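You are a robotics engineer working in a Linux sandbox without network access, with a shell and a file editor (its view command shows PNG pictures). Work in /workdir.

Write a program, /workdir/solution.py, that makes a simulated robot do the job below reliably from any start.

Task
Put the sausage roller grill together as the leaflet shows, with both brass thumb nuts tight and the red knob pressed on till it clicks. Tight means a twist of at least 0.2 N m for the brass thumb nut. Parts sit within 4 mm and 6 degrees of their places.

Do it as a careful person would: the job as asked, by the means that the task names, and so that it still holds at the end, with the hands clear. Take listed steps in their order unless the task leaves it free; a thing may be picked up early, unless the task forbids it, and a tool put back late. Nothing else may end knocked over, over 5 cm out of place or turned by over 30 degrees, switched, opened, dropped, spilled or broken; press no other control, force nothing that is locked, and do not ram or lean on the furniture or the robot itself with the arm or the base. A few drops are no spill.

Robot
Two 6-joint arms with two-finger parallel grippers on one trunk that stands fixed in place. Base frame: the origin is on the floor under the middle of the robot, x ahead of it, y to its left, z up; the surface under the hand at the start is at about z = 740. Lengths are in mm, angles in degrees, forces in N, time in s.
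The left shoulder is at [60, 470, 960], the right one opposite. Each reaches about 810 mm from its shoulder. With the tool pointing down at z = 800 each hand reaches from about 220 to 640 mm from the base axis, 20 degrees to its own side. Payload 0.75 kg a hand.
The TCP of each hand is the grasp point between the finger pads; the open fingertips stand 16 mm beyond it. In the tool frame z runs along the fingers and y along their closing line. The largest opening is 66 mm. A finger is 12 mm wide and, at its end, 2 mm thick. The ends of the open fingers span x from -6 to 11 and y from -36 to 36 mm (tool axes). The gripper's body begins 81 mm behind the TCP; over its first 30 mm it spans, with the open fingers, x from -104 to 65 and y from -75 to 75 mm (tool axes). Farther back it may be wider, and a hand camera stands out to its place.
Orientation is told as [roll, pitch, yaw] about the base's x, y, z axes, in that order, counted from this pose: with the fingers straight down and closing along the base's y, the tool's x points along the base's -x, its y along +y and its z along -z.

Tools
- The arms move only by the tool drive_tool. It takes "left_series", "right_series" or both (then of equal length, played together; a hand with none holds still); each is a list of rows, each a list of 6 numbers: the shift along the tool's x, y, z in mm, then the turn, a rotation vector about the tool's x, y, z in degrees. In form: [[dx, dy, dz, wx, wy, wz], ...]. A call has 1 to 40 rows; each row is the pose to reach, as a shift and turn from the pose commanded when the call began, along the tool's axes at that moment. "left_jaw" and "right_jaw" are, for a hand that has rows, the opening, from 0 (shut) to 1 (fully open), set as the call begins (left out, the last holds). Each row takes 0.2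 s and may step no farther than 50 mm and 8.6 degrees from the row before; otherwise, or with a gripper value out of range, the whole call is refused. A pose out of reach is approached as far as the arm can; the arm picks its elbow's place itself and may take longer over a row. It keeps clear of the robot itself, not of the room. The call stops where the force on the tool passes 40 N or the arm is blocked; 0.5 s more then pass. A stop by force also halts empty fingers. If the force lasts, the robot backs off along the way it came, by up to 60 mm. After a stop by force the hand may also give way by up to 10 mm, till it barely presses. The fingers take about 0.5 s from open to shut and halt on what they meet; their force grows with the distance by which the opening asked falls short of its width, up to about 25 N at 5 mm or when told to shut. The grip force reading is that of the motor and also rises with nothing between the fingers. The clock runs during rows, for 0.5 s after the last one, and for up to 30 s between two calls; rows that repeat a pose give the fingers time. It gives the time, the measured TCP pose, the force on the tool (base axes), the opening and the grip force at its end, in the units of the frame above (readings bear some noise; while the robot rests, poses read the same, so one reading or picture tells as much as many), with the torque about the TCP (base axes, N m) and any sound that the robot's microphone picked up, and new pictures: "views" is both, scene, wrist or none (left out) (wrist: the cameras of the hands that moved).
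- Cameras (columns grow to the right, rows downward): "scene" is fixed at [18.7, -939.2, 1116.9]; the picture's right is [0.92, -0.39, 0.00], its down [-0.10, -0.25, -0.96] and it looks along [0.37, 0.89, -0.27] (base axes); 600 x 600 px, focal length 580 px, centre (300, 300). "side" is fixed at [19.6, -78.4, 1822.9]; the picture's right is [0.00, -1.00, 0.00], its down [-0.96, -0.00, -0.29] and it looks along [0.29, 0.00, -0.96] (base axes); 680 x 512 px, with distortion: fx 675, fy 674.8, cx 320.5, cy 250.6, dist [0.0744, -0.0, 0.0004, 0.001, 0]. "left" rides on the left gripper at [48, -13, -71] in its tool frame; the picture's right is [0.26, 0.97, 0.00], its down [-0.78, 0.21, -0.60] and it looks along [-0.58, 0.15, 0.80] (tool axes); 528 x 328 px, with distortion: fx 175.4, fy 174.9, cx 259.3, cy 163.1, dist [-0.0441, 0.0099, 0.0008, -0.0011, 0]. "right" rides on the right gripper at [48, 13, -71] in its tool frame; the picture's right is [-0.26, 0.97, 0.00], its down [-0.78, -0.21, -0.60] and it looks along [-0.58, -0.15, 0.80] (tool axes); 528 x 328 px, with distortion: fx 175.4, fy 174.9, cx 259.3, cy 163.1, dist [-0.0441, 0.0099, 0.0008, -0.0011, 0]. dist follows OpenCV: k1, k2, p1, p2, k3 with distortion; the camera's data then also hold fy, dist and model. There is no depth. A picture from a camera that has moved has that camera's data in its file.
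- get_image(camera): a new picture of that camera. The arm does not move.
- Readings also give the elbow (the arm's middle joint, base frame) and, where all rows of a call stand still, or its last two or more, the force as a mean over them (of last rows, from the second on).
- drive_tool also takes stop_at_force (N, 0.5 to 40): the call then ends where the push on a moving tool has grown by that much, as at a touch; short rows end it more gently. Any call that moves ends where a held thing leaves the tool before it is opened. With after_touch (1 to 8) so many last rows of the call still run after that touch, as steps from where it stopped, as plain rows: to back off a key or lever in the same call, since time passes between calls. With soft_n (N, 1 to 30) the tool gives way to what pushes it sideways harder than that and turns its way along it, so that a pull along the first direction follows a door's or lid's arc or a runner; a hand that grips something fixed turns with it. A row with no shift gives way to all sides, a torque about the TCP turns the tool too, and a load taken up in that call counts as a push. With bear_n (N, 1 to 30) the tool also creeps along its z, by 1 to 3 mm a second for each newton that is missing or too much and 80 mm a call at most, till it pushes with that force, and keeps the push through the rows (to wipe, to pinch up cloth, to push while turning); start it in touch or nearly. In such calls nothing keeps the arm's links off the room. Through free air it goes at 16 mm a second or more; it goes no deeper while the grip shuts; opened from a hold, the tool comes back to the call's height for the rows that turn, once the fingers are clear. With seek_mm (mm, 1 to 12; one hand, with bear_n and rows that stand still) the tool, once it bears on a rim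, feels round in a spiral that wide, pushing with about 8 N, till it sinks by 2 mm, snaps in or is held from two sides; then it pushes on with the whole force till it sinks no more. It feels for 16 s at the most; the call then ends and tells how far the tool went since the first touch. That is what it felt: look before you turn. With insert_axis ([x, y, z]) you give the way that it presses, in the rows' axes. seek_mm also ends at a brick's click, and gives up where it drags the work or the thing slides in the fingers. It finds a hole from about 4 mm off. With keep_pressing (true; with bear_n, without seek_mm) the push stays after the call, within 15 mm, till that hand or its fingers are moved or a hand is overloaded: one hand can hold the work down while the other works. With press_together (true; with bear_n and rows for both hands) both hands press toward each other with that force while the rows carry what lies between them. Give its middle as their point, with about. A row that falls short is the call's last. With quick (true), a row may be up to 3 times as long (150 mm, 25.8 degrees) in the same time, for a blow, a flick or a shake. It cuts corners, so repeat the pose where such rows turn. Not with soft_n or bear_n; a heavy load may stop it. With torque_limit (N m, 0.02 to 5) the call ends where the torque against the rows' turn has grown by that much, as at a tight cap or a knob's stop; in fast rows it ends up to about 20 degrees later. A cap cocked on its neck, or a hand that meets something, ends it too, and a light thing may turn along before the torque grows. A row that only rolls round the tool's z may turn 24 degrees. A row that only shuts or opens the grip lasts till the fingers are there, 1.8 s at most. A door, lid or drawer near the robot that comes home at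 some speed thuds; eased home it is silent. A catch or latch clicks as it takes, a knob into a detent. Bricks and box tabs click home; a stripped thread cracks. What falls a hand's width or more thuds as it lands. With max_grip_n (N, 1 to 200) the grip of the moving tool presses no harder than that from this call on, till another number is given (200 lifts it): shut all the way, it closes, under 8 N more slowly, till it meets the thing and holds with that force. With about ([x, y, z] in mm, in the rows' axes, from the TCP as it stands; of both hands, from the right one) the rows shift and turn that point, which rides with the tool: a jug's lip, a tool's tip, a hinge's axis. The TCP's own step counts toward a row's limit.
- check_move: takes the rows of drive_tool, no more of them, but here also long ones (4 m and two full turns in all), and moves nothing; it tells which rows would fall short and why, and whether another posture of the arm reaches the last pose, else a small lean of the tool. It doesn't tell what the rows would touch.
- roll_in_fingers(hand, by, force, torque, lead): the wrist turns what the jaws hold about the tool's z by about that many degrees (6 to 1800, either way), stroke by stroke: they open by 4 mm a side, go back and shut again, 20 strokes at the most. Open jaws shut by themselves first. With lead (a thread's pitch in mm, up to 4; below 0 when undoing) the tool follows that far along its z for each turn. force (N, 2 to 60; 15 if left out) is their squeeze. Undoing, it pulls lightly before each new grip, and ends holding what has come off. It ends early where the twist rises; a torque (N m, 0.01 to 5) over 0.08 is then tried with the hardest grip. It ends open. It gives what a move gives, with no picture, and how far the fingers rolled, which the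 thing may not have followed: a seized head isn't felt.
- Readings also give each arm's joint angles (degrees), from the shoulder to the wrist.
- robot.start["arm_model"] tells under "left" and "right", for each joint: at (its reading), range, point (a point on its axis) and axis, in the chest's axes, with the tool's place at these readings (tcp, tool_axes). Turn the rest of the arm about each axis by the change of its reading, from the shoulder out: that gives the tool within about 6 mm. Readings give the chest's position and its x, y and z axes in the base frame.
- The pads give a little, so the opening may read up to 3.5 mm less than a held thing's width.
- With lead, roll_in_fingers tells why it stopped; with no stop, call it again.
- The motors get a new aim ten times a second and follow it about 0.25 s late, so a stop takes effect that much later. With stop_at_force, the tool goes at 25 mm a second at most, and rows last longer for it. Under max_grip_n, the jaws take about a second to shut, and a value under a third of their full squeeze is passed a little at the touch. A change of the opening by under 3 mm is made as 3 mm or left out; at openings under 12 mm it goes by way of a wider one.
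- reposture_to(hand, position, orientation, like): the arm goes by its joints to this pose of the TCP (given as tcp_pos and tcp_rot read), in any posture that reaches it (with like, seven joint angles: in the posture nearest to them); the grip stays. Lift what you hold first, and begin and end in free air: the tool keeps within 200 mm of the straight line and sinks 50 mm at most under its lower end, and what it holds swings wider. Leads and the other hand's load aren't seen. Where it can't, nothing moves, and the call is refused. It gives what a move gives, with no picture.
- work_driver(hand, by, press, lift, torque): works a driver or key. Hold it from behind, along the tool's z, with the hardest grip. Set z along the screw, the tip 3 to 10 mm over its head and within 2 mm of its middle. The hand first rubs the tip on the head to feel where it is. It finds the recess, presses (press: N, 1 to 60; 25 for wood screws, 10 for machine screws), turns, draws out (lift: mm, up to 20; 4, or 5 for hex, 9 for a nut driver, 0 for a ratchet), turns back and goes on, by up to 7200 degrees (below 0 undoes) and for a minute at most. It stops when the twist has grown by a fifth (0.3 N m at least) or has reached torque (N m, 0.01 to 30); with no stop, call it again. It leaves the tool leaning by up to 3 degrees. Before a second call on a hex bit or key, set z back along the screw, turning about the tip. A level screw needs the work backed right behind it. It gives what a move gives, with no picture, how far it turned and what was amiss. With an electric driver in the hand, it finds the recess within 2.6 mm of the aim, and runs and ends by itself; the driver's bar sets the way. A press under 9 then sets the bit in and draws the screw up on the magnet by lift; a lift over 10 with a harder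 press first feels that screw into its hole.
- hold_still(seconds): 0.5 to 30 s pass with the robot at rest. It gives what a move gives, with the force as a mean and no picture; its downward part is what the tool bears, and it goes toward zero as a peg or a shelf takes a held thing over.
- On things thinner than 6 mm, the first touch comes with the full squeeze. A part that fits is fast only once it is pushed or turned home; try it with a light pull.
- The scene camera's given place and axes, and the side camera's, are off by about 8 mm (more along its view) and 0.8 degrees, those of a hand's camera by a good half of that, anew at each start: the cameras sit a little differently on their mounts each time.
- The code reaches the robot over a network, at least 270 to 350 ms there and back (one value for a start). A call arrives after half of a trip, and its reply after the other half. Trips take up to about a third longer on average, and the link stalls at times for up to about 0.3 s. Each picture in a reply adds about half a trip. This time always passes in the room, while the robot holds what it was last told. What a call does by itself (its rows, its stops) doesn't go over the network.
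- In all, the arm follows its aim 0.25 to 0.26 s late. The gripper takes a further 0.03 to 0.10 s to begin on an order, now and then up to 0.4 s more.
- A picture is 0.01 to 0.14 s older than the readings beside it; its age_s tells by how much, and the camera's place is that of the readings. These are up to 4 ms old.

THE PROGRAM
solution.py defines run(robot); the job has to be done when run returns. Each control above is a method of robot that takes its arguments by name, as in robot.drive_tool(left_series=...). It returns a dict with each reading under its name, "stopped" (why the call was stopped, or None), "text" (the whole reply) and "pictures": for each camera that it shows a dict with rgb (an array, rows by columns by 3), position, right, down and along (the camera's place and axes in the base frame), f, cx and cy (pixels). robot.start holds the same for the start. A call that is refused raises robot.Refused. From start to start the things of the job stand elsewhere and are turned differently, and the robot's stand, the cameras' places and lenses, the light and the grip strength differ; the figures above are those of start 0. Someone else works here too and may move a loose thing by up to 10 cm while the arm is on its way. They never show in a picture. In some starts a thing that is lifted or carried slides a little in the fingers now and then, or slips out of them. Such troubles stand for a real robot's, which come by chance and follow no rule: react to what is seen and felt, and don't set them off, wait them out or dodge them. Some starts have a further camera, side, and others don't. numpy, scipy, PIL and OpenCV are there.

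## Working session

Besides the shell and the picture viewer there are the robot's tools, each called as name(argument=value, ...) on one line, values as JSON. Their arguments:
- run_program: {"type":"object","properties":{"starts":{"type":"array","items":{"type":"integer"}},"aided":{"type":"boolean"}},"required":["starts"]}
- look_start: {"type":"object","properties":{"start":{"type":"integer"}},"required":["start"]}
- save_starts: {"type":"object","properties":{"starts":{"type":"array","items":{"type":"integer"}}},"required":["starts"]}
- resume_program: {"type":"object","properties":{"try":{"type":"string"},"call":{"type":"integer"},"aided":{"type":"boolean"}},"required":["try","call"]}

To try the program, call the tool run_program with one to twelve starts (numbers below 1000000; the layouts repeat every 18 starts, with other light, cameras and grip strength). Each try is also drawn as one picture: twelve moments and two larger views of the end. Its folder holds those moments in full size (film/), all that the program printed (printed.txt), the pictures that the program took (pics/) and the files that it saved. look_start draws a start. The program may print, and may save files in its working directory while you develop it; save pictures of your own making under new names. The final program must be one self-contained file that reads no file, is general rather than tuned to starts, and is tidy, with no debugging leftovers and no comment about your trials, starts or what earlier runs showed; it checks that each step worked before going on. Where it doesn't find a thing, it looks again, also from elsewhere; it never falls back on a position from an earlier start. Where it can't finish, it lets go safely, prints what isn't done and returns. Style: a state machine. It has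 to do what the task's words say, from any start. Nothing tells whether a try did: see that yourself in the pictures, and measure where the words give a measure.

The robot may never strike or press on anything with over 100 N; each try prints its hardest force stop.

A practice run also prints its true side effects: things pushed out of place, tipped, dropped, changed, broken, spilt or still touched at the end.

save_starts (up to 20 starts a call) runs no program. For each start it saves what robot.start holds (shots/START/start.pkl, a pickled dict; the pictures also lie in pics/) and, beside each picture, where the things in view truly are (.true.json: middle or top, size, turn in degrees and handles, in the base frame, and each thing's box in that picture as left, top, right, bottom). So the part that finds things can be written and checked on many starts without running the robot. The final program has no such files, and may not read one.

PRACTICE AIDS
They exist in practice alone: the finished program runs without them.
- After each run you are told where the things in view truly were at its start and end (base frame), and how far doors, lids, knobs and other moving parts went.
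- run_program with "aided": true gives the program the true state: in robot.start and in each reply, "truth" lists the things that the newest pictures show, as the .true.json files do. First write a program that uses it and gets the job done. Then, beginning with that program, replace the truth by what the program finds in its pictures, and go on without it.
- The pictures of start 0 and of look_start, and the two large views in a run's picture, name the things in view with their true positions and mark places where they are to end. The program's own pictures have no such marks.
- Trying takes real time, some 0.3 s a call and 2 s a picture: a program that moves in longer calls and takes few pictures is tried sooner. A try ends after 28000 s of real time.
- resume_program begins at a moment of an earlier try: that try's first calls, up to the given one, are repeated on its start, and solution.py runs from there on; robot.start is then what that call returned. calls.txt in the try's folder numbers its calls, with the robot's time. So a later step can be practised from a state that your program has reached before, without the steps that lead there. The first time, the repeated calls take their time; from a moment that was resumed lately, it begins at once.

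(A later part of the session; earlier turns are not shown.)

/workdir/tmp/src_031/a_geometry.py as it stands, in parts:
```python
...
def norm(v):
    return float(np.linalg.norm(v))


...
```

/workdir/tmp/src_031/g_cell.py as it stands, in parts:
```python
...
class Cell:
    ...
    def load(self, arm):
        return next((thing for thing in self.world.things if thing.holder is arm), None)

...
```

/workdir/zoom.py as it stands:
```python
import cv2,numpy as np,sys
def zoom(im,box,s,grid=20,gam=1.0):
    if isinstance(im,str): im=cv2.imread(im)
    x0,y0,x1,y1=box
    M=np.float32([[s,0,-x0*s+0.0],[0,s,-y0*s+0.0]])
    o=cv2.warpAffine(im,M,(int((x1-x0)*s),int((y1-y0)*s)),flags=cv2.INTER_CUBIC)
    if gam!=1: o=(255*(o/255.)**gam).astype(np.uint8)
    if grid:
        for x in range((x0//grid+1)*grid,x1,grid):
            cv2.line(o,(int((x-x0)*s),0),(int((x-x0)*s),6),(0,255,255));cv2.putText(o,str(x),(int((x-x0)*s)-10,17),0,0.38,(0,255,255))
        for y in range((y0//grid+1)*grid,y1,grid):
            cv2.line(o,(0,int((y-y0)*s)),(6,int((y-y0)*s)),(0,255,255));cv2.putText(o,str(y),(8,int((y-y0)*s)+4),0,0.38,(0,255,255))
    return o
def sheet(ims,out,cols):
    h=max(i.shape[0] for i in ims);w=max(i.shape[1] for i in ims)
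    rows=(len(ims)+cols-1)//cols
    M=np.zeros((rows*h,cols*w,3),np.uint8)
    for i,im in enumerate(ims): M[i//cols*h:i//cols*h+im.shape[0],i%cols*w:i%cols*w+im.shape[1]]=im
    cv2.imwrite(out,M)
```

run_program(starts=[1,5,34,20])

```text
start 1: the program ran to its end; ended at 587 s after 358 calls; force stops 0; side effects: none; picture: runs/032_start1/film.png
truly, at the start (base frame, mm): roller grill body middle [520.0, -61.0, 818.0], turned -90.0 degrees; grease pan middle [548.0, -295.0, 762.0], turned -90.0 degrees; steel roller middle [395.0, 215.0, 774.0], turned -90.0 degrees; steel roller middle [453.0, 215.0, 774.0], turned -90.0 degrees; steel roller middle [511.0, 215.0, 774.0], turned -90.0 degrees; steel roller middle [569.0, 215.0, 774.0], turned -90.0 degrees; steel roller middle [627.0, 215.0, 774.0], turned -90.0 degrees; black keeper bar middle [550.0, -412.0, 757.0], turned -90.0 degrees; black keeper bar middle [550.0, -462.0, 757.0], turned -90.0 degrees; brass thumb nut middle [362.0, -126.0, 760.0], turned 179.0 degrees; brass thumb nut middle [366.0, -383.0, 760.0], turned -99.0 degrees; red heat knob middle [370.0, -442.0, 763.0], turned -14.0 degrees; blue prep board middle [510.0, -60.0, 746.0], turned -90.0 degrees; roller cradle middle [510.0, 215.0, 764.0], turned -90.0 degrees
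truly, at the end (base frame, mm): roller grill body middle [520.0, -61.0, 818.0], turned -90.0 degrees; grease pan middle [548.0, -295.0, 762.0], turned -90.0 degrees; steel roller middle [395.0, 215.0, 774.0], turned -90.0 degrees; steel roller middle [453.0, 215.0, 774.0], turned -90.0 degrees; steel roller middle [511.0, 215.0, 774.0], turned -90.0 degrees; steel roller middle [569.0, 215.0, 774.0], turned -90.0 degrees; steel roller middle [627.0, 215.0, 774.0], turned -90.0 degrees; black keeper bar middle [550.0, -412.0, 757.0], turned -90.0 degrees; black keeper bar middle [550.0, -462.0, 757.0], turned -90.0 degrees; brass thumb nut middle [362.0, -126.0, 760.0], turned 179.0 degrees; brass thumb nut middle [366.0, -383.0, 760.0], turned -99.0 degrees; red heat knob middle [370.0, -442.0, 763.0], turned -14.0 degrees; blue prep board middle [510.0, -60.0, 746.0], turned -90.0 degrees; roller grill leaflet middle [809.0, -49.0, 873.0], turned -87.0 degrees; roller cradle middle [510.0, 215.0, 764.0], turned -90.0 degrees

start 5: the program ran to its end; ended at 679 s after 394 calls; force stops 0; side effects: none; picture: runs/032_start5/film.png
truly, at the start (base frame, mm): roller grill body middle [420.0, -61.0, 818.0], turned -90.0 degrees; grease pan middle [448.0, -295.0, 762.0], turned -90.0 degrees; steel roller middle [295.0, 215.0, 774.0], turned -90.0 degrees; steel roller middle [353.0, 215.0, 774.0], turned -90.0 degrees; steel roller middle [411.0, 215.0, 774.0], turned -90.0 degrees; steel roller middle [469.0, 215.0, 774.0], turned -90.0 degrees; steel roller middle [527.0, 215.0, 774.0], turned -90.0 degrees; black keeper bar middle [450.0, -412.0, 757.0], turned -90.0 degrees; black keeper bar middle [450.0, -462.0, 757.0], turned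 -90.0 degrees; brass thumb nut middle [270.0, -159.0, 760.0], turned -76.0 degrees; brass thumb nut middle [292.0, -320.0, 760.0], turned -90.0 degrees; red heat knob middle [312.0, -415.0, 763.0], turned -120.0 degrees; roller cradle middle [410.0, 215.0, 764.0], turned -90.0 degrees; blue prep board middle [410.0, -60.0, 746.0], turned -90.0 degrees
truly, at the end (base frame, mm): roller grill body middle [420.0, -61.0, 818.0], turned -90.0 degrees; grease pan middle [448.0, -295.0, 762.0], turned -90.0 degrees; steel roller middle [295.0, 215.0, 774.0], turned -90.0 degrees; steel roller middle [353.0, 215.0, 774.0], turned -90.0 degrees; steel roller middle [411.0, 215.0, 774.0], turned -90.0 degrees; steel roller middle [469.0, 215.0, 774.0], turned -90.0 degrees; steel roller middle [527.0, 215.0, 774.0], turned -90.0 degrees; black keeper bar middle [450.0, -412.0, 757.0], turned -90.0 degrees; black keeper bar middle [450.0, -462.0, 757.0], turned -90.0 degrees; brass thumb nut middle [270.0, -159.0, 760.0], turned -76.0 degrees; brass thumb nut middle [292.0, -320.0, 760.0], turned -90.0 degrees; red heat knob middle [312.0, -415.0, 763.0], turned -120.0 degrees; roller grill leaflet middle [698.0, -105.0, 873.0], turned -92.0 degrees; blue prep board middle [410.0, -60.0, 746.0], turned -90.0 degrees; roller cradle middle [410.0, 215.0, 764.0], turned -90.0 degrees

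start 34: the program crashed; ended at 86 s after 42 calls; force stops 0; side effects: none; picture: runs/032_start34/film.png
truly, at the start (base frame, mm): roller grill body middle [534.0, -161.0, 818.0], turned -93.0 degrees; grease pan middle [548.0, -395.0, 762.0], turned -90.0 degrees; steel roller middle [395.0, 115.0, 774.0], turned -90.0 degrees; steel roller middle [453.0, 115.0, 774.0], turned -90.0 degrees; steel roller middle [511.0, 115.0, 774.0], turned -90.0 degrees; steel roller middle [569.0, 115.0, 774.0], turned -90.0 degrees; steel roller middle [627.0, 115.0, 774.0], turned -90.0 degrees; black keeper bar middle [550.0, -512.0, 757.0], turned -90.0 degrees; black keeper bar middle [550.0, -562.0, 757.0], turned -90.0 degrees; brass thumb nut middle [341.0, -169.0, 752.0], turned -151.0 degrees; brass thumb nut middle [376.0, -427.0, 760.0], turned -146.0 degrees; red heat knob middle [365.0, -501.0, 763.0], turned 44.0 degrees; blue prep board middle [510.0, -160.0, 746.0], turned -90.0 degrees; roller cradle middle [510.0, 115.0, 764.0], turned -90.0 degrees
truly, at the end (base frame, mm): roller grill body middle [534.0, -161.0, 818.0], turned -93.0 degrees; grease pan middle [548.0, -395.0, 762.0], turned -90.0 degrees; steel roller middle [395.0, 115.0, 774.0], turned -90.0 degrees; steel roller middle [453.0, 115.0, 774.0], turned -90.0 degrees; steel roller middle [511.0, 115.0, 774.0], turned -90.0 degrees; steel roller middle [569.0, 115.0, 774.0], turned -90.0 degrees; steel roller middle [627.0, 115.0, 774.0], turned -90.0 degrees; black keeper bar middle [550.0, -512.0, 757.0], turned -90.0 degrees; black keeper bar middle [550.0, -562.0, 757.0], turned -90.0 degrees; brass thumb nut middle [341.0, -169.0, 752.0], turned -151.0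 degrees; brass thumb nut middle [376.0, -427.0, 760.0], turned -146.0 degrees; red heat knob middle [365.0, -501.0, 763.0], turned 44.0 degrees; blue prep board middle [510.0, -160.0, 746.0], turned -90.0 degrees; roller cradle middle [510.0, 115.0, 764.0], turned -90.0 degrees; roller grill leaflet middle [817.0, -166.0, 873.0], turned -86.0 degrees
Traceback (most recent call last):
  File "solution.py", line 60, in run
    env.ONLY[:]=['bar 1','nut 1'];Twist(robot).run()
                                  ~~~~~~~~~~~~~~~~^^
  File "/workdir/src/k_machine.py", line 41, in run
    state = state()
  File "/workdir/src/k_machine.py", line 60, in choose
    if self.steps: save(self.left.robot, self.step.name.replace(' ', ''), self)
                   ~~~~^^^^^^^^^^^^^^^^^^^^^^^^^^^^^^^^^^^^^^^^^^^^^^^^^^^^^^^^
  File "/workdir/dev/env.py", line 51, in save
    with open(f'cp_{tag}.pkl','wb') as f: P(f).dump((robot.n,obj))
                                          ~~~~~~~~~^^^^^^^^^^^^^^^
_pickle.PicklingError: Can't pickle <class '<run_path>.Twist'>: import of module '<run_path>' failed

start 20: the program crashed; ended at 86 s after 46 calls; force stops 0; side effects: none; picture: runs/032_start20/film.png
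truly, at the start (base frame, mm): roller grill body middle [470.0, -111.0, 818.0], turned -90.0 degrees; grease pan middle [498.0, -345.0, 762.0], turned -90.0 degrees; steel roller middle [345.0, 165.0, 774.0], turned -90.0 degrees; steel roller middle [403.0, 165.0, 774.0], turned -90.0 degrees; steel roller middle [461.0, 165.0, 774.0], turned -90.0 degrees; steel roller middle [519.0, 165.0, 774.0], turned -90.0 degrees; steel roller middle [577.0, 165.0, 774.0], turned -90.0 degrees; black keeper bar middle [500.0, -462.0, 757.0], turned -90.0 degrees; black keeper bar middle [500.0, -512.0, 757.0], turned -90.0 degrees; brass thumb nut middle [290.0, -43.0, 752.0], turned -127.0 degrees; brass thumb nut middle [317.0, -406.0, 760.0], turned 131.0 degrees; red heat knob middle [348.0, -477.0, 763.0], turned -113.0 degrees; blue prep board middle [460.0, -110.0, 746.0], turned -90.0 degrees; roller cradle middle [460.0, 165.0, 764.0], turned -90.0 degrees; roller grill leaflet middle [762.0, -121.0, 873.0], turned -90.0 degrees
truly, at the end (base frame, mm): roller grill body middle [470.0, -111.0, 818.0], turned -90.0 degrees; grease pan middle [498.0, -345.0, 762.0], turned -90.0 degrees; steel roller middle [345.0, 165.0, 774.0], turned -90.0 degrees; steel roller middle [403.0, 165.0, 774.0], turned -90.0 degrees; steel roller middle [461.0, 165.0, 774.0], turned -90.0 degrees; steel roller middle [519.0, 165.0, 774.0], turned -90.0 degrees; steel roller middle [577.0, 165.0, 774.0], turned -90.0 degrees; black keeper bar middle [500.0, -462.0, 757.0], turned -90.0 degrees; black keeper bar middle [500.0, -512.0, 757.0], turned -90.0 degrees; brass thumb nut middle [290.0, -43.0, 752.0], turned -127.0 degrees; brass thumb nut middle [317.0, -406.0, 760.0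], turned 131.0 degrees; red heat knob middle [348.0, -477.0, 763.0], turned -113.0 degrees; blue prep board middle [460.0, -110.0, 746.0], turned -90.0 degrees; roller cradle middle [460.0, 165.0, 764.0], turned -90.0 degrees
Traceback (most recent call last):
  File "solution.py", line 60, in run
    env.ONLY[:]=['bar 1','nut 1'];Twist(robot).run()
                                  ~~~~~~~~~~~~~~~~^^
  File "/workdir/src/k_machine.py", line 41, in run
    state = state()
  File "/workdir/src/k_machine.py", line 60, in choose
    if self.steps: save(self.left.robot, self.step.name.replace(' ', ''), self)
                   ~~~~^^^^^^^^^^^^^^^^^^^^^^^^^^^^^^^^^^^^^^^^^^^^^^^^^^^^^^^^
  File "/workdir/dev/env.py", line 51, in save
    with open(f'cp_{tag}.pkl','wb') as f: P(f).dump((robot.n,obj))
                                          ~~~~~~~~~^^^^^^^^^^^^^^^
_pickle.PicklingError: Can't pickle <class '<run_path>.Twist'>: import of module '<run_path>' failed
```

```bash
cd /workdir; ls; ls src dev runs | head -120; wc -l src/*
```

```text
__pycache__
build.py
dev
lst.py
mont.py
pics
runs
shots
solution.py
src
start0
stub.sh
tmp
zoom.py
dev:
G.json
__pycache__
ba0.py
base0.py
cal1.py
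cal2.py
calls.py
ed.py
em.py
env.py
fing.py
fr.py
fr2.py
kin.py
parts.py
pics.py
plot.py
rp.py
smoke.py
t1.py
t10.py
t11.py
t12.py
t13.py
t14.py
t15.py
t16.py
t17.py
t18.py
t19.py
t2.py
t20.py
t21.py
t22.py
t23.py
t24.py
t25.py
t26.py
t27.py
t28.py
t29.py
t3.py
t30.py
t31.py
t32.py
t33.py
t34.py
t35.py
t36.py
t37.py
t4.py
t5.py
t6.py
t7.py
t8.py
t9.py
tr.sh

runs:
002_start1
003_start5
004_start5
005_start1
005_start15
005_start23
005_start6
006_start6
007_start15
007_start6
008_start6
009_start15
010_start0
010_start10
010_start13
010_start17
010_start2
010_start7
011_start0
011_start10
011_start17
011_start7
012_start0
012_start11
012_start16
012_start3
012_start4
013_start6
014_start6
015_start16
016_start16
017_start15
018_start15
019_start15
020_start15
021_start15
022_start33
023_start19
023_start27
023_start28
023_start33
024_start18
024_start29
024_start45
024_start46
025_start0
026_start20
026_start21
026_start25
026_start34
026_start36
026_start47
026_start63
026_start64
027_start47
029_start34
030_start1
031_start21
031_start36
031_start49
   106 src/a_geometry.py
   129 src/b_shapes.py
   197 src/c_picture.py
   162 src/d_parts.py
   231 src/e_arm.py
   337 src/f_world.py
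   138 src/g_cell.py
   208 src/h_plan.py
    97 src/i_handling.py
   214 src/j_fitting.py
   162 src/k_machine.py
  1981 total
```

```bash
cd /workdir; cat solution.py; cat stub.sh; cat build.py; cat dev/env.py
```

```text
import sys;sys.path.insert(0,'/workdir/dev')
from env import *
import env
def settle_exp(robot):
    C=Cell(robot);A=C.right;C.park(C.left);rng=np.random.default_rng(1);out=[];lag0=env.lag
    for name,base in (('near',frame((420,-200,900),pointing(10))),('far',frame((560,-170,880),pointing(-60,3,30))),('tilt',frame((628,-57,890),pointing(20,52,36)))):
        C.travel(A,shifted(base,20*Z),jaw=40);log(name,A.joints.round())
        for rep in range(6):
            for S in range(5):
                pose=shifted(base,rng.normal(0,2,3));A.move(shifted(pose,rng.normal(0,6,3)+18*Z),pose,speed=.25);errs=[]
                for k in range(6):
                    miss=(pose-A.pose)[:3,3];errs.append(miss)
                    if norm(miss/(.7,.7,1.5))<1 or k==5: break
                    askew=norm(difference(pose,A.pose)[3:])>0.7
                    J=forward(A.base,A.joints+A.offsets)[1][:3]
                    step=A.solve(pose)-A.joints if askew else np.r_[np.linalg.solve(J[:,:3],miss),0,0,0]
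                    if S==3 and not askew:
                        keep=np.flatnonzero(~((step[:3]*A.lean[:3]<0)&(np.abs(step[:3])<(.06,.12,.18))))
                        if len(keep): step=np.zeros(6);step[keep]=np.linalg.lstsq(J[:,keep]/np.c_[[.7,.7,1.5]],miss/(.7,.7,1.5),rcond=None)[0]
                    d=np.array([0,0,0,0,0,1.5]);q=A.begin()
                    if S==4: step=step-np.where(step*A.lean<0,1,0)*0  # under-compensated below
                    if S==0: way=[q+.5*step,q+step]
                    elif S==1: way=[q+.4*step+d,q+.8*step]
                    else: way=[q+.8*step+d,q+.8*step-d,q+.8*step+d,q+.8*step]
                    if S==4:
                        env.lag=lambda j,l:lag0(j,0.75*l);A.begin()
                    A.follow(way);env.lag=lag0
                out.append((name,S,np.array(errs)))
    pickle.dump(out,open('out.pkl','wb'))
class Twist(Assembly):
    def fasten(s):
        if s.thing.kind!='nut': return super().fasten()
        nut,seat=s.thing,s.step.seat;old=Planner.strokes;arm,g0,f0,l0=old(Planner(s,nut),s.body.pose@seat)
        tool=lambda g,a,h:s.body.pose@seat@flat(0,0,h,a)@g.pose
        def now(g): return yaw_of(inverse(s.body.pose@seat)@arm.pose@inverse(g.pose))
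        log('vertical',arm.name,angle_between(g0.pose[:3,2],-Z),f0,l0)
        s.travel(arm,tool(g0,f0,6)@frame(-45*Z),jaw=42);s.look(arm,nut,LIKELY_SEATED);arm.move(tool(g0,f0,6),speed=.25)
        for k in range(5):
            s.look(arm,nut,ON_ITS_STUD);h=s.misses(nut,seat)[0,2];arm.settle(tool(g0,f0,h),(.9,.9,1.5));arm.grip(0,4);arm.begin()
            ok=arm.follow([arm.solve(tool(g0,a,h+(a-f0)/360)) for a in np.linspace(f0,l0,42)[1:]],torque_limit=.15);log('pre',h,ok)
            s.world.put(nut,shifted(seat,(h-.9)*Z),(.3,.3,.5,.5,.5,.1),s.body);arm.grip(42);arm.begin()
            if not ok: break
            arm.follow([arm.solve(tool(g0,a,h-.9)) for a in np.linspace(l0,f0,42)[1:]])
        arm.move(arm.pose@frame(-45*Z),speed=.5)
        for lean in (55,50,20):
            G=GRIPS['nut'];GRIPS['nut']=[g for g in G if abs(angle_between(g.pose[:3,2],-Z)-lean)<1]
            a,g,f,l=old(Planner(s,nut),s.body.pose@seat);GRIPS['nut']=G;m=(f+l)/2;w=min(33 if lean>30 else 54,(f-l)/2)
            Planner.strokes=lambda p,seat:(a,g,m+w,m-w)
            log('tight',s.screw(nut,seat));s.park(a) if a is not arm else None
            mid=(f0+l0)/2;s.travel(arm,tool(g0,mid,0)@frame(-45*Z),jaw=42);s.look(arm,nut,LIKELY_SEATED);s.mind(s.body);arm.move(tool(g0,mid,0),speed=.25);s.look(arm);arm.settle(tool(g0,mid,0),(.6,.6,1.5));arm.grip(0,4);arm.begin()
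            line=''
            for da in [*range(3,19,3),*range(24,67,8),*range(56,15,-8),*range(16,-21,-4)]:
                arm.follow([arm.solve(tool(g0,mid+da,0))]*2+[arm.solve(tool(g0,mid+da,0))]*(da<20));line+=f' {wrap(now(g0)-mid):.0f}:{-arm.torque@arm.reading[:3,2]:.2f}'
            log('CURVE',lean,line)
            arm.follow([arm.solve(tool(g0,mid+da,0)) for da in range(-12,100,8)]);arm.grip(42);arm.move(arm.pose@frame(-45*Z),speed=.5)
        s.steps=[];return s.withdraw
def run(robot):
    robot=Rec(robot)
    if os.getcwd().endswith(('t1','t5')): return settle_exp(robot)
    env.ONLY[:]=['bar 1','nut 1'];Twist(robot).run()
printf "import sys;sys.path.insert(0,'/workdir/dev')\nfrom env import *\n" > /workdir/solution.py
"""concatenate src/*.py into solution.py without the development lines"""
import ast,glob,re,sys
src=''.join(open(f).read() for f in sorted(glob.glob('/workdir/src/[a-z]_*.py')))
out=[]
for line in src.split('\n'):
    if re.search(r'\blog\(|\bsave\(|\bONLY\b|last_edges|# DEV',line): continue
    out.append(line)
text='\n'.join(out)
ast.parse(text)
open(sys.argv[1] if len(sys.argv)>1 else '/workdir/solution.py','w').write(text)
print(len(out),'lines')
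import sys,glob,pickle,time,os
sys.path[:0]=['/workdir','/workdir/dev']
from base0 import load,Rec,pose as read_pose,down
from zoom import zoom,sheet
for f in sorted(glob.glob('/workdir/src/[a-z]_*.py')): exec(compile(open(f).read(),f,'exec'))
np.set_printoptions(precision=2,suppress=True,linewidth=200)
def draw(pic,E,s=2,im=None):
    if im is None: im=cv2.resize(np.clip(pic.rgb,0,255).astype(np.uint8)[...,::-1],None,fx=s,fy=s,interpolation=cv2.INTER_CUBIC)
    if E is None: return im
    w=getattr(E,'weight',np.ones(len(E.pixels)))
    for p,n,ww,t in zip(E.pixels,E.normals,w,E.telling):
        q=(p+.5)*s-.5;d=np.array([-n[1],n[0]])*s*.8
        cv2.line(im,tuple(((q-d)*8).astype(int)),tuple(((q+d)*8).astype(int)),((0,255,0) if t else (255,255,0)) if ww>.4 else (0,0,255),1,cv2.LINE_AA,3)
    return im
def log(*a):
    with open('log.txt' if '/runs/' in os.getcwd() else '/dev/stdout','a') as f: print(*a,file=f)
SHOTS=[]
def snap(C,A,tag='',s=1.0):
    W=C.world;E,_=W.edges(A,W.known());E.search(A.picture,4);E.weight=E.weigh(np.zeros(len(E.points)),1.)[0]
    im=draw(A.picture,E,s);cv2.putText(im,tag,(4,int(320*s)),0,.5,(0,255,255));SHOTS.append(im)
    for i in range(0,len(SHOTS),9): sheet(SHOTS[i:i+9],f'sheet{i//9}.png',3)
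class Done(Exception): pass
class Replay:
    """replays a log; raises Done at its end or at call `upto`"""
    Refused=type('Refused',(Exception,),{})
    def __init__(s,run,upto=10**9): s.L=load(glob.glob(f'/workdir/runs/{run}*/log.pkl')[0]);s.start=s.L[0][2];s.i=0;s.upto=upto
    def __getattr__(s,n):
        def f(**k):
            s.i+=1
            if s.i>=min(len(s.L),s.upto+1) or s.L[s.i][0]!=n: raise Done(f'{s.i} {n}')
            return s.L[s.i][2]
        return f
class Rec:
    def __init__(s,robot,n=0):
        s.r=robot;s.start=robot.start;s.Refused=robot.Refused;s.n=n;s.f=open('log.pkl','wb');pickle.dump(('start',{},robot.start),s.f)
    def __getattr__(s,n):
        def f(**k):
            s.n+=1;r=getattr(s.r,n)(**k);pickle.dump((n,k,r),s.f);s.f.flush();return r
        return f
def _shared():
    d={('S',k):v for k,v in SHAPES.items()}
    return d
def _pic(d): return Picture(d)
_init=Picture.__init__
def _keep(s,d): _init(s,d);s.data=d
Picture.__init__=_keep;Picture.__reduce__=lambda s:(_pic,(s.data,))
def save(robot,tag,obj):
    ids={id(v):k for k,v in _shared().items()};ids[id(robot)]='robot'
    class P(pickle.Pickler):
        def persistent_id(s,o): return ids.get(id(o))
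    with open(f'cp_{tag}.pkl','wb') as f: P(f).dump((robot.n,obj))
    log('checkpoint',tag,'call',robot.n)
def resume(robot,run,tag):
    sh=_shared();sh['robot']=robot
    class U(pickle.Unpickler):
        def persistent_load(s,k): return sh[k]
        def find_class(s,m,n): return getattr(robot,'Refused',KeyError) if n=='Refused' else super().find_class(m,n)
    n,obj=U(open(glob.glob(f'/workdir/runs/{run}*/cp_{tag}.pkl')[0],'rb')).load()
    if robot is not None: robot.n=n
    return obj
def extra(reply): return [l.strip() for l in reply['text'].split('\n') if l.strip() and not l.strip().startswith(('left_','right_','t:','chest'))]
ONLY=[]
def run(robot): Assembly(Rec(robot)).run()
def go_on(robot,run,tag,state,patch=None):
    robot=Rec(robot);A=resume(robot,run,tag)
    if patch: patch(A)
    A.take_stock=getattr(A,state);A.run()
```

```bash
cd /workdir; cp solution.py tmp/exp032.py; export OMP_NUM_THREADS=1; python - <<'E'
import pickle,numpy as np
from numpy.linalg import norm
out=sum([pickle.load(open(f'runs/032_start{n}/out.pkl','rb')) for n in (1,5)],[])
np.set_printoptions(precision=2,suppress=True,linewidth=200)
for name in ('near','far','tilt'):
    for S in range(5):
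        L=[e for n,s,e in out if n==name and s==S]
        ok=[norm(e[-1]/(.7,.7,1.5))<1 for e in L]
        print(name,S,'ok',sum(ok),'/',len(L),'mean moves',np.mean([len(e)-1 for e in L]).round(1),'final',np.array([norm(e[-1]/(.7,.7,1.5)) for e in L]).round(1),'first',np.mean([norm(e[0]) for e in L]).round(1), 'med by k',np.array([np.median([norm(e[min(k,len(e)-1)]/(.7,.7,1.5)) for e in L]) for k in range(6)]))
E
cat src/e_arm.py
```

```text
near 0 ok 12 / 12 mean moves 1.8 final [0.5 0.6 0.4 0.8 0.5 0.8 0.5 0.4 0.9 0.8 0.5 0.9] first 1.7 med by k [1.92 1.06 0.8  0.53 0.53 0.53]
near 1 ok 10 / 12 mean moves 2.7 final [0.7 0.6 0.6 0.8 0.4 0.9 0.6 0.8 1.1 2.3 0.7 1. ] first 2.2 med by k [2.1  1.21 1.14 0.79 0.79 0.77]
near 2 ok 9 / 12 mean moves 3.5 final [1.  0.9 1.  0.9 0.6 0.5 2.1 0.7 0.9 0.8 1.9 2.5] first 1.8 med by k [2.06 1.69 1.64 1.38 0.97 0.89]
near 3 ok 5 / 12 mean moves 3.8 final [1.6 0.5 3.7 0.9 0.7 0.8 1.3 3.2 1.  1.3 1.7 1.5] first 1.6 med by k [1.59 1.78 1.45 1.34 1.28 1.27]
near 4 ok 11 / 12 mean moves 3.2 final [0.8 1.  0.7 0.9 0.8 0.4 0.6 0.6 0.9 0.7 0.8 1.2] first 1.8 med by k [2.   1.73 1.36 0.96 0.86 0.78]
far 0 ok 8 / 12 mean moves 3.0 final [1.6 0.8 0.6 0.8 0.8 0.4 2.3 0.5 0.9 3.3 0.9 3.3] first 2.3 med by k [1.65 1.39 1.15 0.86 0.86 0.86]
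far 1 ok 9 / 12 mean moves 2.5 final [0.7 0.6 0.7 0.5 0.6 1.3 2.1 0.9 0.6 0.5 0.7 1.7] first 3.2 med by k [2.85 1.19 0.74 0.73 0.73 0.73]
far 2 ok 6 / 12 mean moves 3.7 final [5.2 0.7 1.7 0.7 1.3 0.7 3.3 0.5 0.5 2.  5.4 0.8] first 2.4 med by k [2.53 1.95 1.54 1.28 1.11 1.05]
far 3 ok 4 / 12 mean moves 4.5 final [0.6 0.7 3.5 0.9 1.1 1.6 1.9 2.6 1.4 3.5 0.5 1.1] first 2.3 med by k [2.18 2.61 1.94 1.89 1.46 1.25]
far 4 ok 7 / 12 mean moves 3.3 final [1.6 0.8 0.6 0.9 3.1 1.  0.7 0.9 1.4 2.  0.6 2.7] first 2.5 med by k [1.94 2.26 1.44 1.07 1.21 0.92]
tilt 0 ok 8 / 12 mean moves 3.5 final [1.2 0.9 0.8 0.8 1.7 0.9 3.7 0.9 0.7 0.9 0.8 1.4] first 3.2 med by k [2.02 1.82 1.73 1.27 1.03 0.92]
tilt 1 ok 9 / 12 mean moves 2.8 final [0.5 0.3 0.9 0.4 0.8 0.8 0.9 1.5 0.8 0.9 1.7 1.2] first 2.9 med by k [3.07 1.43 1.14 0.84 0.84 0.84]
tilt 2 ok 8 / 12 mean moves 3.1 final [1.  1.4 0.9 2.1 1.3 0.6 0.5 0.8 4.2 0.2 0.8 1. ] first 2.4 med by k [2.32 1.35 1.56 0.95 0.94 0.94]
tilt 3 ok 9 / 12 mean moves 2.7 final [1.4 1.  0.8 1.9 0.4 0.5 0.8 0.8 1.7 0.9 0.7 0.7] first 2.4 med by k [2.16 1.39 0.93 0.85 0.82 0.82]
tilt 4 ok 11 / 12 mean moves 3.1 final [0.6 0.9 0.9 1.1 0.8 0.4 0.4 0.6 0.8 0.6 0.5 1. ] first 2.3 med by k [2.13 2.02 1.35 0.9  0.87 0.71]


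# ---------------------------------------------------------------- the arms

JOINT_AXES = np.array([Z, Y, Y, X, Y, X])
TOOL_AXES = np.c_[-Z, Y, X]
UPPER_ARM, FOREARM, HAND_LENGTH, OPEN = 305.8, 300.0, 199.7, 66.0
LINKS = np.array([0 * X, UPPER_ARM * Z, FOREARM * X, 0 * X, HAND_LENGTH * X, 0 * X])
JOINT_RANGE = np.array([(-120, 120), (-85, 79), (-76, 74), (-150, 150), (8, 123), (-171, 171)], float)
JOINT_STIFFNESS = np.array([43.0, 265.0, 227.0, 10.0, 37.0, 10.0])
LONGEST_SPAN = 602.0


class Trouble(Exception):
    """A step did not work out."""


class Dropped(Trouble):
    """A part has slipped out of the fingers."""


def forward(base, joints):
    """The tool's pose, and its twist for each degree of each joint."""
    pose, origins, axes = base, [], []
    for axis, link, angle in zip(JOINT_AXES, LINKS, joints):
        origins.append(pose[:3, 3])
        axes.append(pose[:3, :3] @ axis)
        rotation = turn(axis * angle)
        pose = pose @ frame(rotation @ link, rotation)
    return pose @ frame(rotation=TOOL_AXES), np.c_[np.cross(axes, pose[:3, 3] - origins) * RAD, axes].T


def backward(base, pose):
    """The joint angles, elbow up, that bring the tool to a pose or as near as the arm is long."""
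    local = inverse(base) @ pose
    wrist = apply(local, -HAND_LENGTH * Z)
    span = min(norm(wrist), LONGEST_SPAN)
    at_shoulder = np.arccos(np.clip((span ** 2 + UPPER_ARM ** 2 - FOREARM ** 2) / (2 * span * UPPER_ARM), -1, 1))
    at_elbow = np.arccos(np.clip((UPPER_ARM ** 2 + FOREARM ** 2 - span ** 2) / (2 * UPPER_ARM * FOREARM), -1, 1))
    slew = np.arctan2(wrist[1], wrist[0]) / RAD
    lift = (np.arctan2(norm(wrist[:2]), wrist[2]) - at_shoulder) / RAD
    elbow = 90 - at_elbow / RAD
    rest = (turn(slew * Z) @ turn((lift + elbow) * Y)).T @ local[:3, :3] @ TOOL_AXES.T
    hand = np.arctan2(rest[1, 0], -rest[2, 0]), np.arccos(np.clip(rest[0, 0], -1, 1)), np.arctan2(rest[0, 1], rest[0, 2])
    return np.r_[slew, lift, elbow, np.degrees(hand)]


def lag(joints, lean):
    """How far each joint's aim lies from the joint: its sag, and its friction, which opposes the way it leans."""
    upper, fore = joints[1] * RAD, (joints[1] + joints[2]) * RAD
    load = np.array([0, 0.6 * np.sin(upper) + 0.55 * np.cos(fore), np.cos(fore), 0, 0, 0])
    friction = np.array([0.11, 0.3, 0.15, 0.1, 0.1, 0.22]) + np.array([0, 0.5, 0.2, 0, 0, 0]) * np.abs(load)
    friction[2] *= np.interp(joints[2], (-50, -30, 0), (0.62, 0.92, 1))
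    return lean * friction - np.array([0, 1.15, 0.55, 0, 0, 0]) * load


class Arm:
    """One arm: its readings, what is known of their errors, and moves to true poses."""

    def __init__(self, robot, name, sounds):
        self.robot, self.name, self.sounds = robot, name, sounds
        self.side = 1 if name == "left" else -1
        self.shoulder = frame(np.add(robot.start["chest position"], robot.start["arm_model"][name]["point"][1]))
        self.base, self.offsets, self.slack = self.shoulder, np.zeros(6), np.zeros(6)
        self.take(robot.start)
        self.lean, self.goal, self.aim = np.zeros(6), self.joints, self.joints
        self.partner, self.gripped = None, 0.0
        self.picture, self.seen_from = Picture(robot.start["pictures"][name]), self.reading
        self.mount = inverse(self.reading) @ self.picture.given

    def take(self, reply):
        """Takes in the readings of a reply."""
        rotation = Rotation.from_euler("xyz", reply[self.name + "_tcp_rot"], degrees=True).as_matrix() @ DOWN
        self.reading = frame(reply[self.name + "_tcp_pos"], rotation)
        self.joints = backward(self.shoulder, self.reading)
        self.opening = reply[self.name + "_gripper_width"]
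        self.force, self.torque = np.array(reply[self.name + "_contact_force"]), np.array(reply[self.name + "_ft_torque"])
        self.reply = reply

    def listen(self, reply):
        self.sounds += re.findall(r"heard: (.*)", reply["text"])
        if 'heard' in reply["text"]: log('HEARD', self.sounds[-1:])

    def take_picture(self):
        reply = self.robot.get_image(camera=self.name)
        self.listen(reply)
        self.picture = Picture(reply["pictures"][self.name])

    @property
    def pose(self):
        return self.placed(self.joints)

    @property
    def camera(self):
        return self.pose @ self.mount

    def outfit(self, pose=None, opening=None):
        """The shapes and poses of the fingers and the gripper's body."""
        pose, opening = self.pose if pose is None else pose, self.opening if opening is None else opening
        return [(finger, pose @ frame(side * opening / 2 * Y)) for finger, side in zip(FINGERS, (-1, 1))] + [(HAND, pose)]

    def solve(self, pose):
        return backward(self.base, nudged(pose, -self.slack)) - self.offsets

    def margin(self, pose):
        """By how many degrees the joints keep within their ranges at a pose."""
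        joints = self.solve(pose)
        return float(np.minimum(joints - JOINT_RANGE[:, 0], JOINT_RANGE[:, 1] - joints).min())

    def keeps_off_trunk(self, pose):
        """Whether the gripper's body stays clear of the beam between the arms and of this arm's foot."""
        corners = apply(pose, HAND_CORNERS) - self.shoulder[:3, 3]
        beam = (corners[:, 0] < 116) & (corners[:, 2] < -74)
        foot = (np.hypot(corners[:, 0], corners[:, 1]) < 128) & (corners[:, 2] < -45)
        return not (beam | foot).any()

    def placed(self, joints):
        """The true pose of the tool at some joint readings."""
        return nudged(forward(self.base, joints + self.offsets)[0], self.slack)

    def route(self, start, pose, straight=True, speed=1.0):
        """Joint angles, one set for each row, on the way to a pose; slow where a stretched arm would misread forces."""
        here, shares = self.placed(start), np.linspace(0, 1, 25)
        if straight:
            twist = difference(pose, here)
            way = np.array([start] + [self.solve(nudged(here, twist * share)) for share in shares[1:]])
        else:
            way = start + shares[:, None] * (self.solve(pose) - start)
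        way = np.clip(way, *JOINT_RANGE.T)
        steps = [difference(b, a) for a, b in itertools.pairwise(self.placed(joints) for joints in way)]
        speeds = np.minimum(speed, np.interp(way[1:, 2], (-62, -42), (0.35, 1)))
        rows = np.cumsum(np.r_[0, [max(norm(s[:3]) / 34, norm(s[3:]) / 6.5) for s in steps] / speeds] + 1e-9)
        ticks = np.linspace(0, rows[-1], int(rows[-1]) + 2)[1:]
        return list(np.array([np.interp(ticks, rows, column) for column in way.T]).T)

    def begin(self):
        """Takes the joints as they are for the start of a move."""
        self.goal, self.aim = self.joints, self.joints + lag(self.joints, self.lean)
        return self.goal

    def aims(self, way):
        """The aims that lead the joints along a way in spite of sag and friction."""
        aims = []
        for goal in way:
            moves = np.abs(goal - self.goal) > 0.03
            self.lean, self.goal = np.where(moves, np.sign(goal - self.goal), self.lean), np.where(moves, goal, self.goal)
            aims.append(self.goal + lag(self.goal, self.lean))
        return aims

    def rows(self, aims):
        """The rows of one call that lead through the first aims, and the aims that are left."""
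        start = last = forward(self.shoulder, self.aim)[0]
        rows, aims = [], list(aims)
        while aims and len(rows) < 36:
            self.aim = aims.pop(0)
            goal = forward(self.shoulder, self.aim)[0]
            twist = difference(goal, last)
            count = int(max(norm(twist[:3]) / 49, norm(twist[3:]) / 8.4)) + 1
            for share in np.arange(1, count + 1) / count:
                step = inverse(start) @ nudged(last, twist * share)
                rows.append(np.r_[step[:3, 3], turn_vector(step)].tolist())
            last = goal
        return rows, aims

    def follow(self, way, jaw=None, **options):
        """Leads the joints along a way. Gives False where a limit that was asked for ended it."""
        limited = bool(options)
        if jaw is not None:
            options[self.name + "_jaw"] = float(np.clip(jaw / OPEN, 0, 1))
        aims = self.aims(way)
        while aims:
            rows, aims = self.rows(aims)
            reply = self.robot.drive_tool(**{self.name + "_series": rows}, **options)
            for arm in (self, self.partner):
                arm.take(reply)
            self.listen(reply)
            if reply["stopped"]:
                log('stopped:', reply["stopped"])
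                self.begin()
                if "left the tool" in reply["stopped"]:
                    raise Dropped(reply["stopped"])
                if not limited:
                    raise Trouble(reply["stopped"])
                return False
        return True

    def move(self, *poses, speed=1.0, **options):
        """Goes through true poses on straight lines."""
        way = [self.begin()]
        for pose in poses:
            way += self.route(way[-1], pose, speed=speed)
        return self.follow(way[1:], **options)

    def wiggle(self, pose, width=1.0, rows=24):
        """Goes slowly to a pose while the wrist circles a little, so that what the hand holds finds its way in."""
        start, share, phase = self.begin(), np.arange(1, rows + 1) / rows, np.arange(rows) * 65 * RAD
        way = start + share[:, None] * (self.solve(pose) - start)
        way[:-1, 3:5] += width * (np.c_[np.cos(phase), np.sin(phase)] * (0.2 + 0.5 * share[:, None]))[:-1]
        self.follow(way)

    def bear(self, force, direction, rows):
        """Creeps along a direction till the tool pushes with a force."""
        self.follow([self.begin()] * rows, bear_n=force, insert_axis=(self.pose[:3, :3].T @ direction).tolist())

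    def gives_way(self, direction):
        """The way in which the soft joints let the tool go under a force; aimed that way, it pushes without skidding."""
        rates = forward(self.shoulder, self.joints)[1][:3]
        return unit(rates @ (direction @ rates / JOINT_STIFFNESS))

    def grip(self, opening, rows=3):
        self.follow([self.begin()] * rows, jaw=opening)

    def settle(self, pose, within, points=((0, 0, 0),), axes=np.eye(3), tries=5):
        """Corrects what a move has left, till some points that ride with the tool are about so near their places.

        Each correction goes by way of a small roll, since the robot ignores aims that are too near the last one.
        """
        for leeway in 1.2 ** np.arange(tries):
            here = self.pose
            misses = apply(pose, points) - apply(here, points)
            spread = np.linalg.norm((misses - misses.mean(0)) @ axes / within, axis=1).max()
            askew = spread > 0.5 * leeway or norm(difference(pose, here)[3:]) > 0.7 * leeway
            blocked = (self.force[2] > 10 or norm(self.force) > 24) and self.force @ misses.mean(0) < 0
            log('      settle', difference(here, pose).round(1), self.force, 'blocked' * bool(blocked))
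            if blocked or (np.linalg.norm(misses @ axes / within, axis=1).max() < leeway and not askew):
                return
            rates = forward(self.base, self.joints + self.offsets)[1]
            rates = rates[:3] + np.cross(rates[3:].T * RAD, here[:3, :3] @ np.mean(points, axis=0)).T
            step = self.solve(pose) - self.joints if askew else np.r_[np.linalg.solve(rates[:, :3], misses.mean(0)), 0, 0, 0]
            start = self.begin()
            self.follow([start + 0.4 * step + (0, 0, 0, 0, 0, 1.5), start + 0.8 * step])
```

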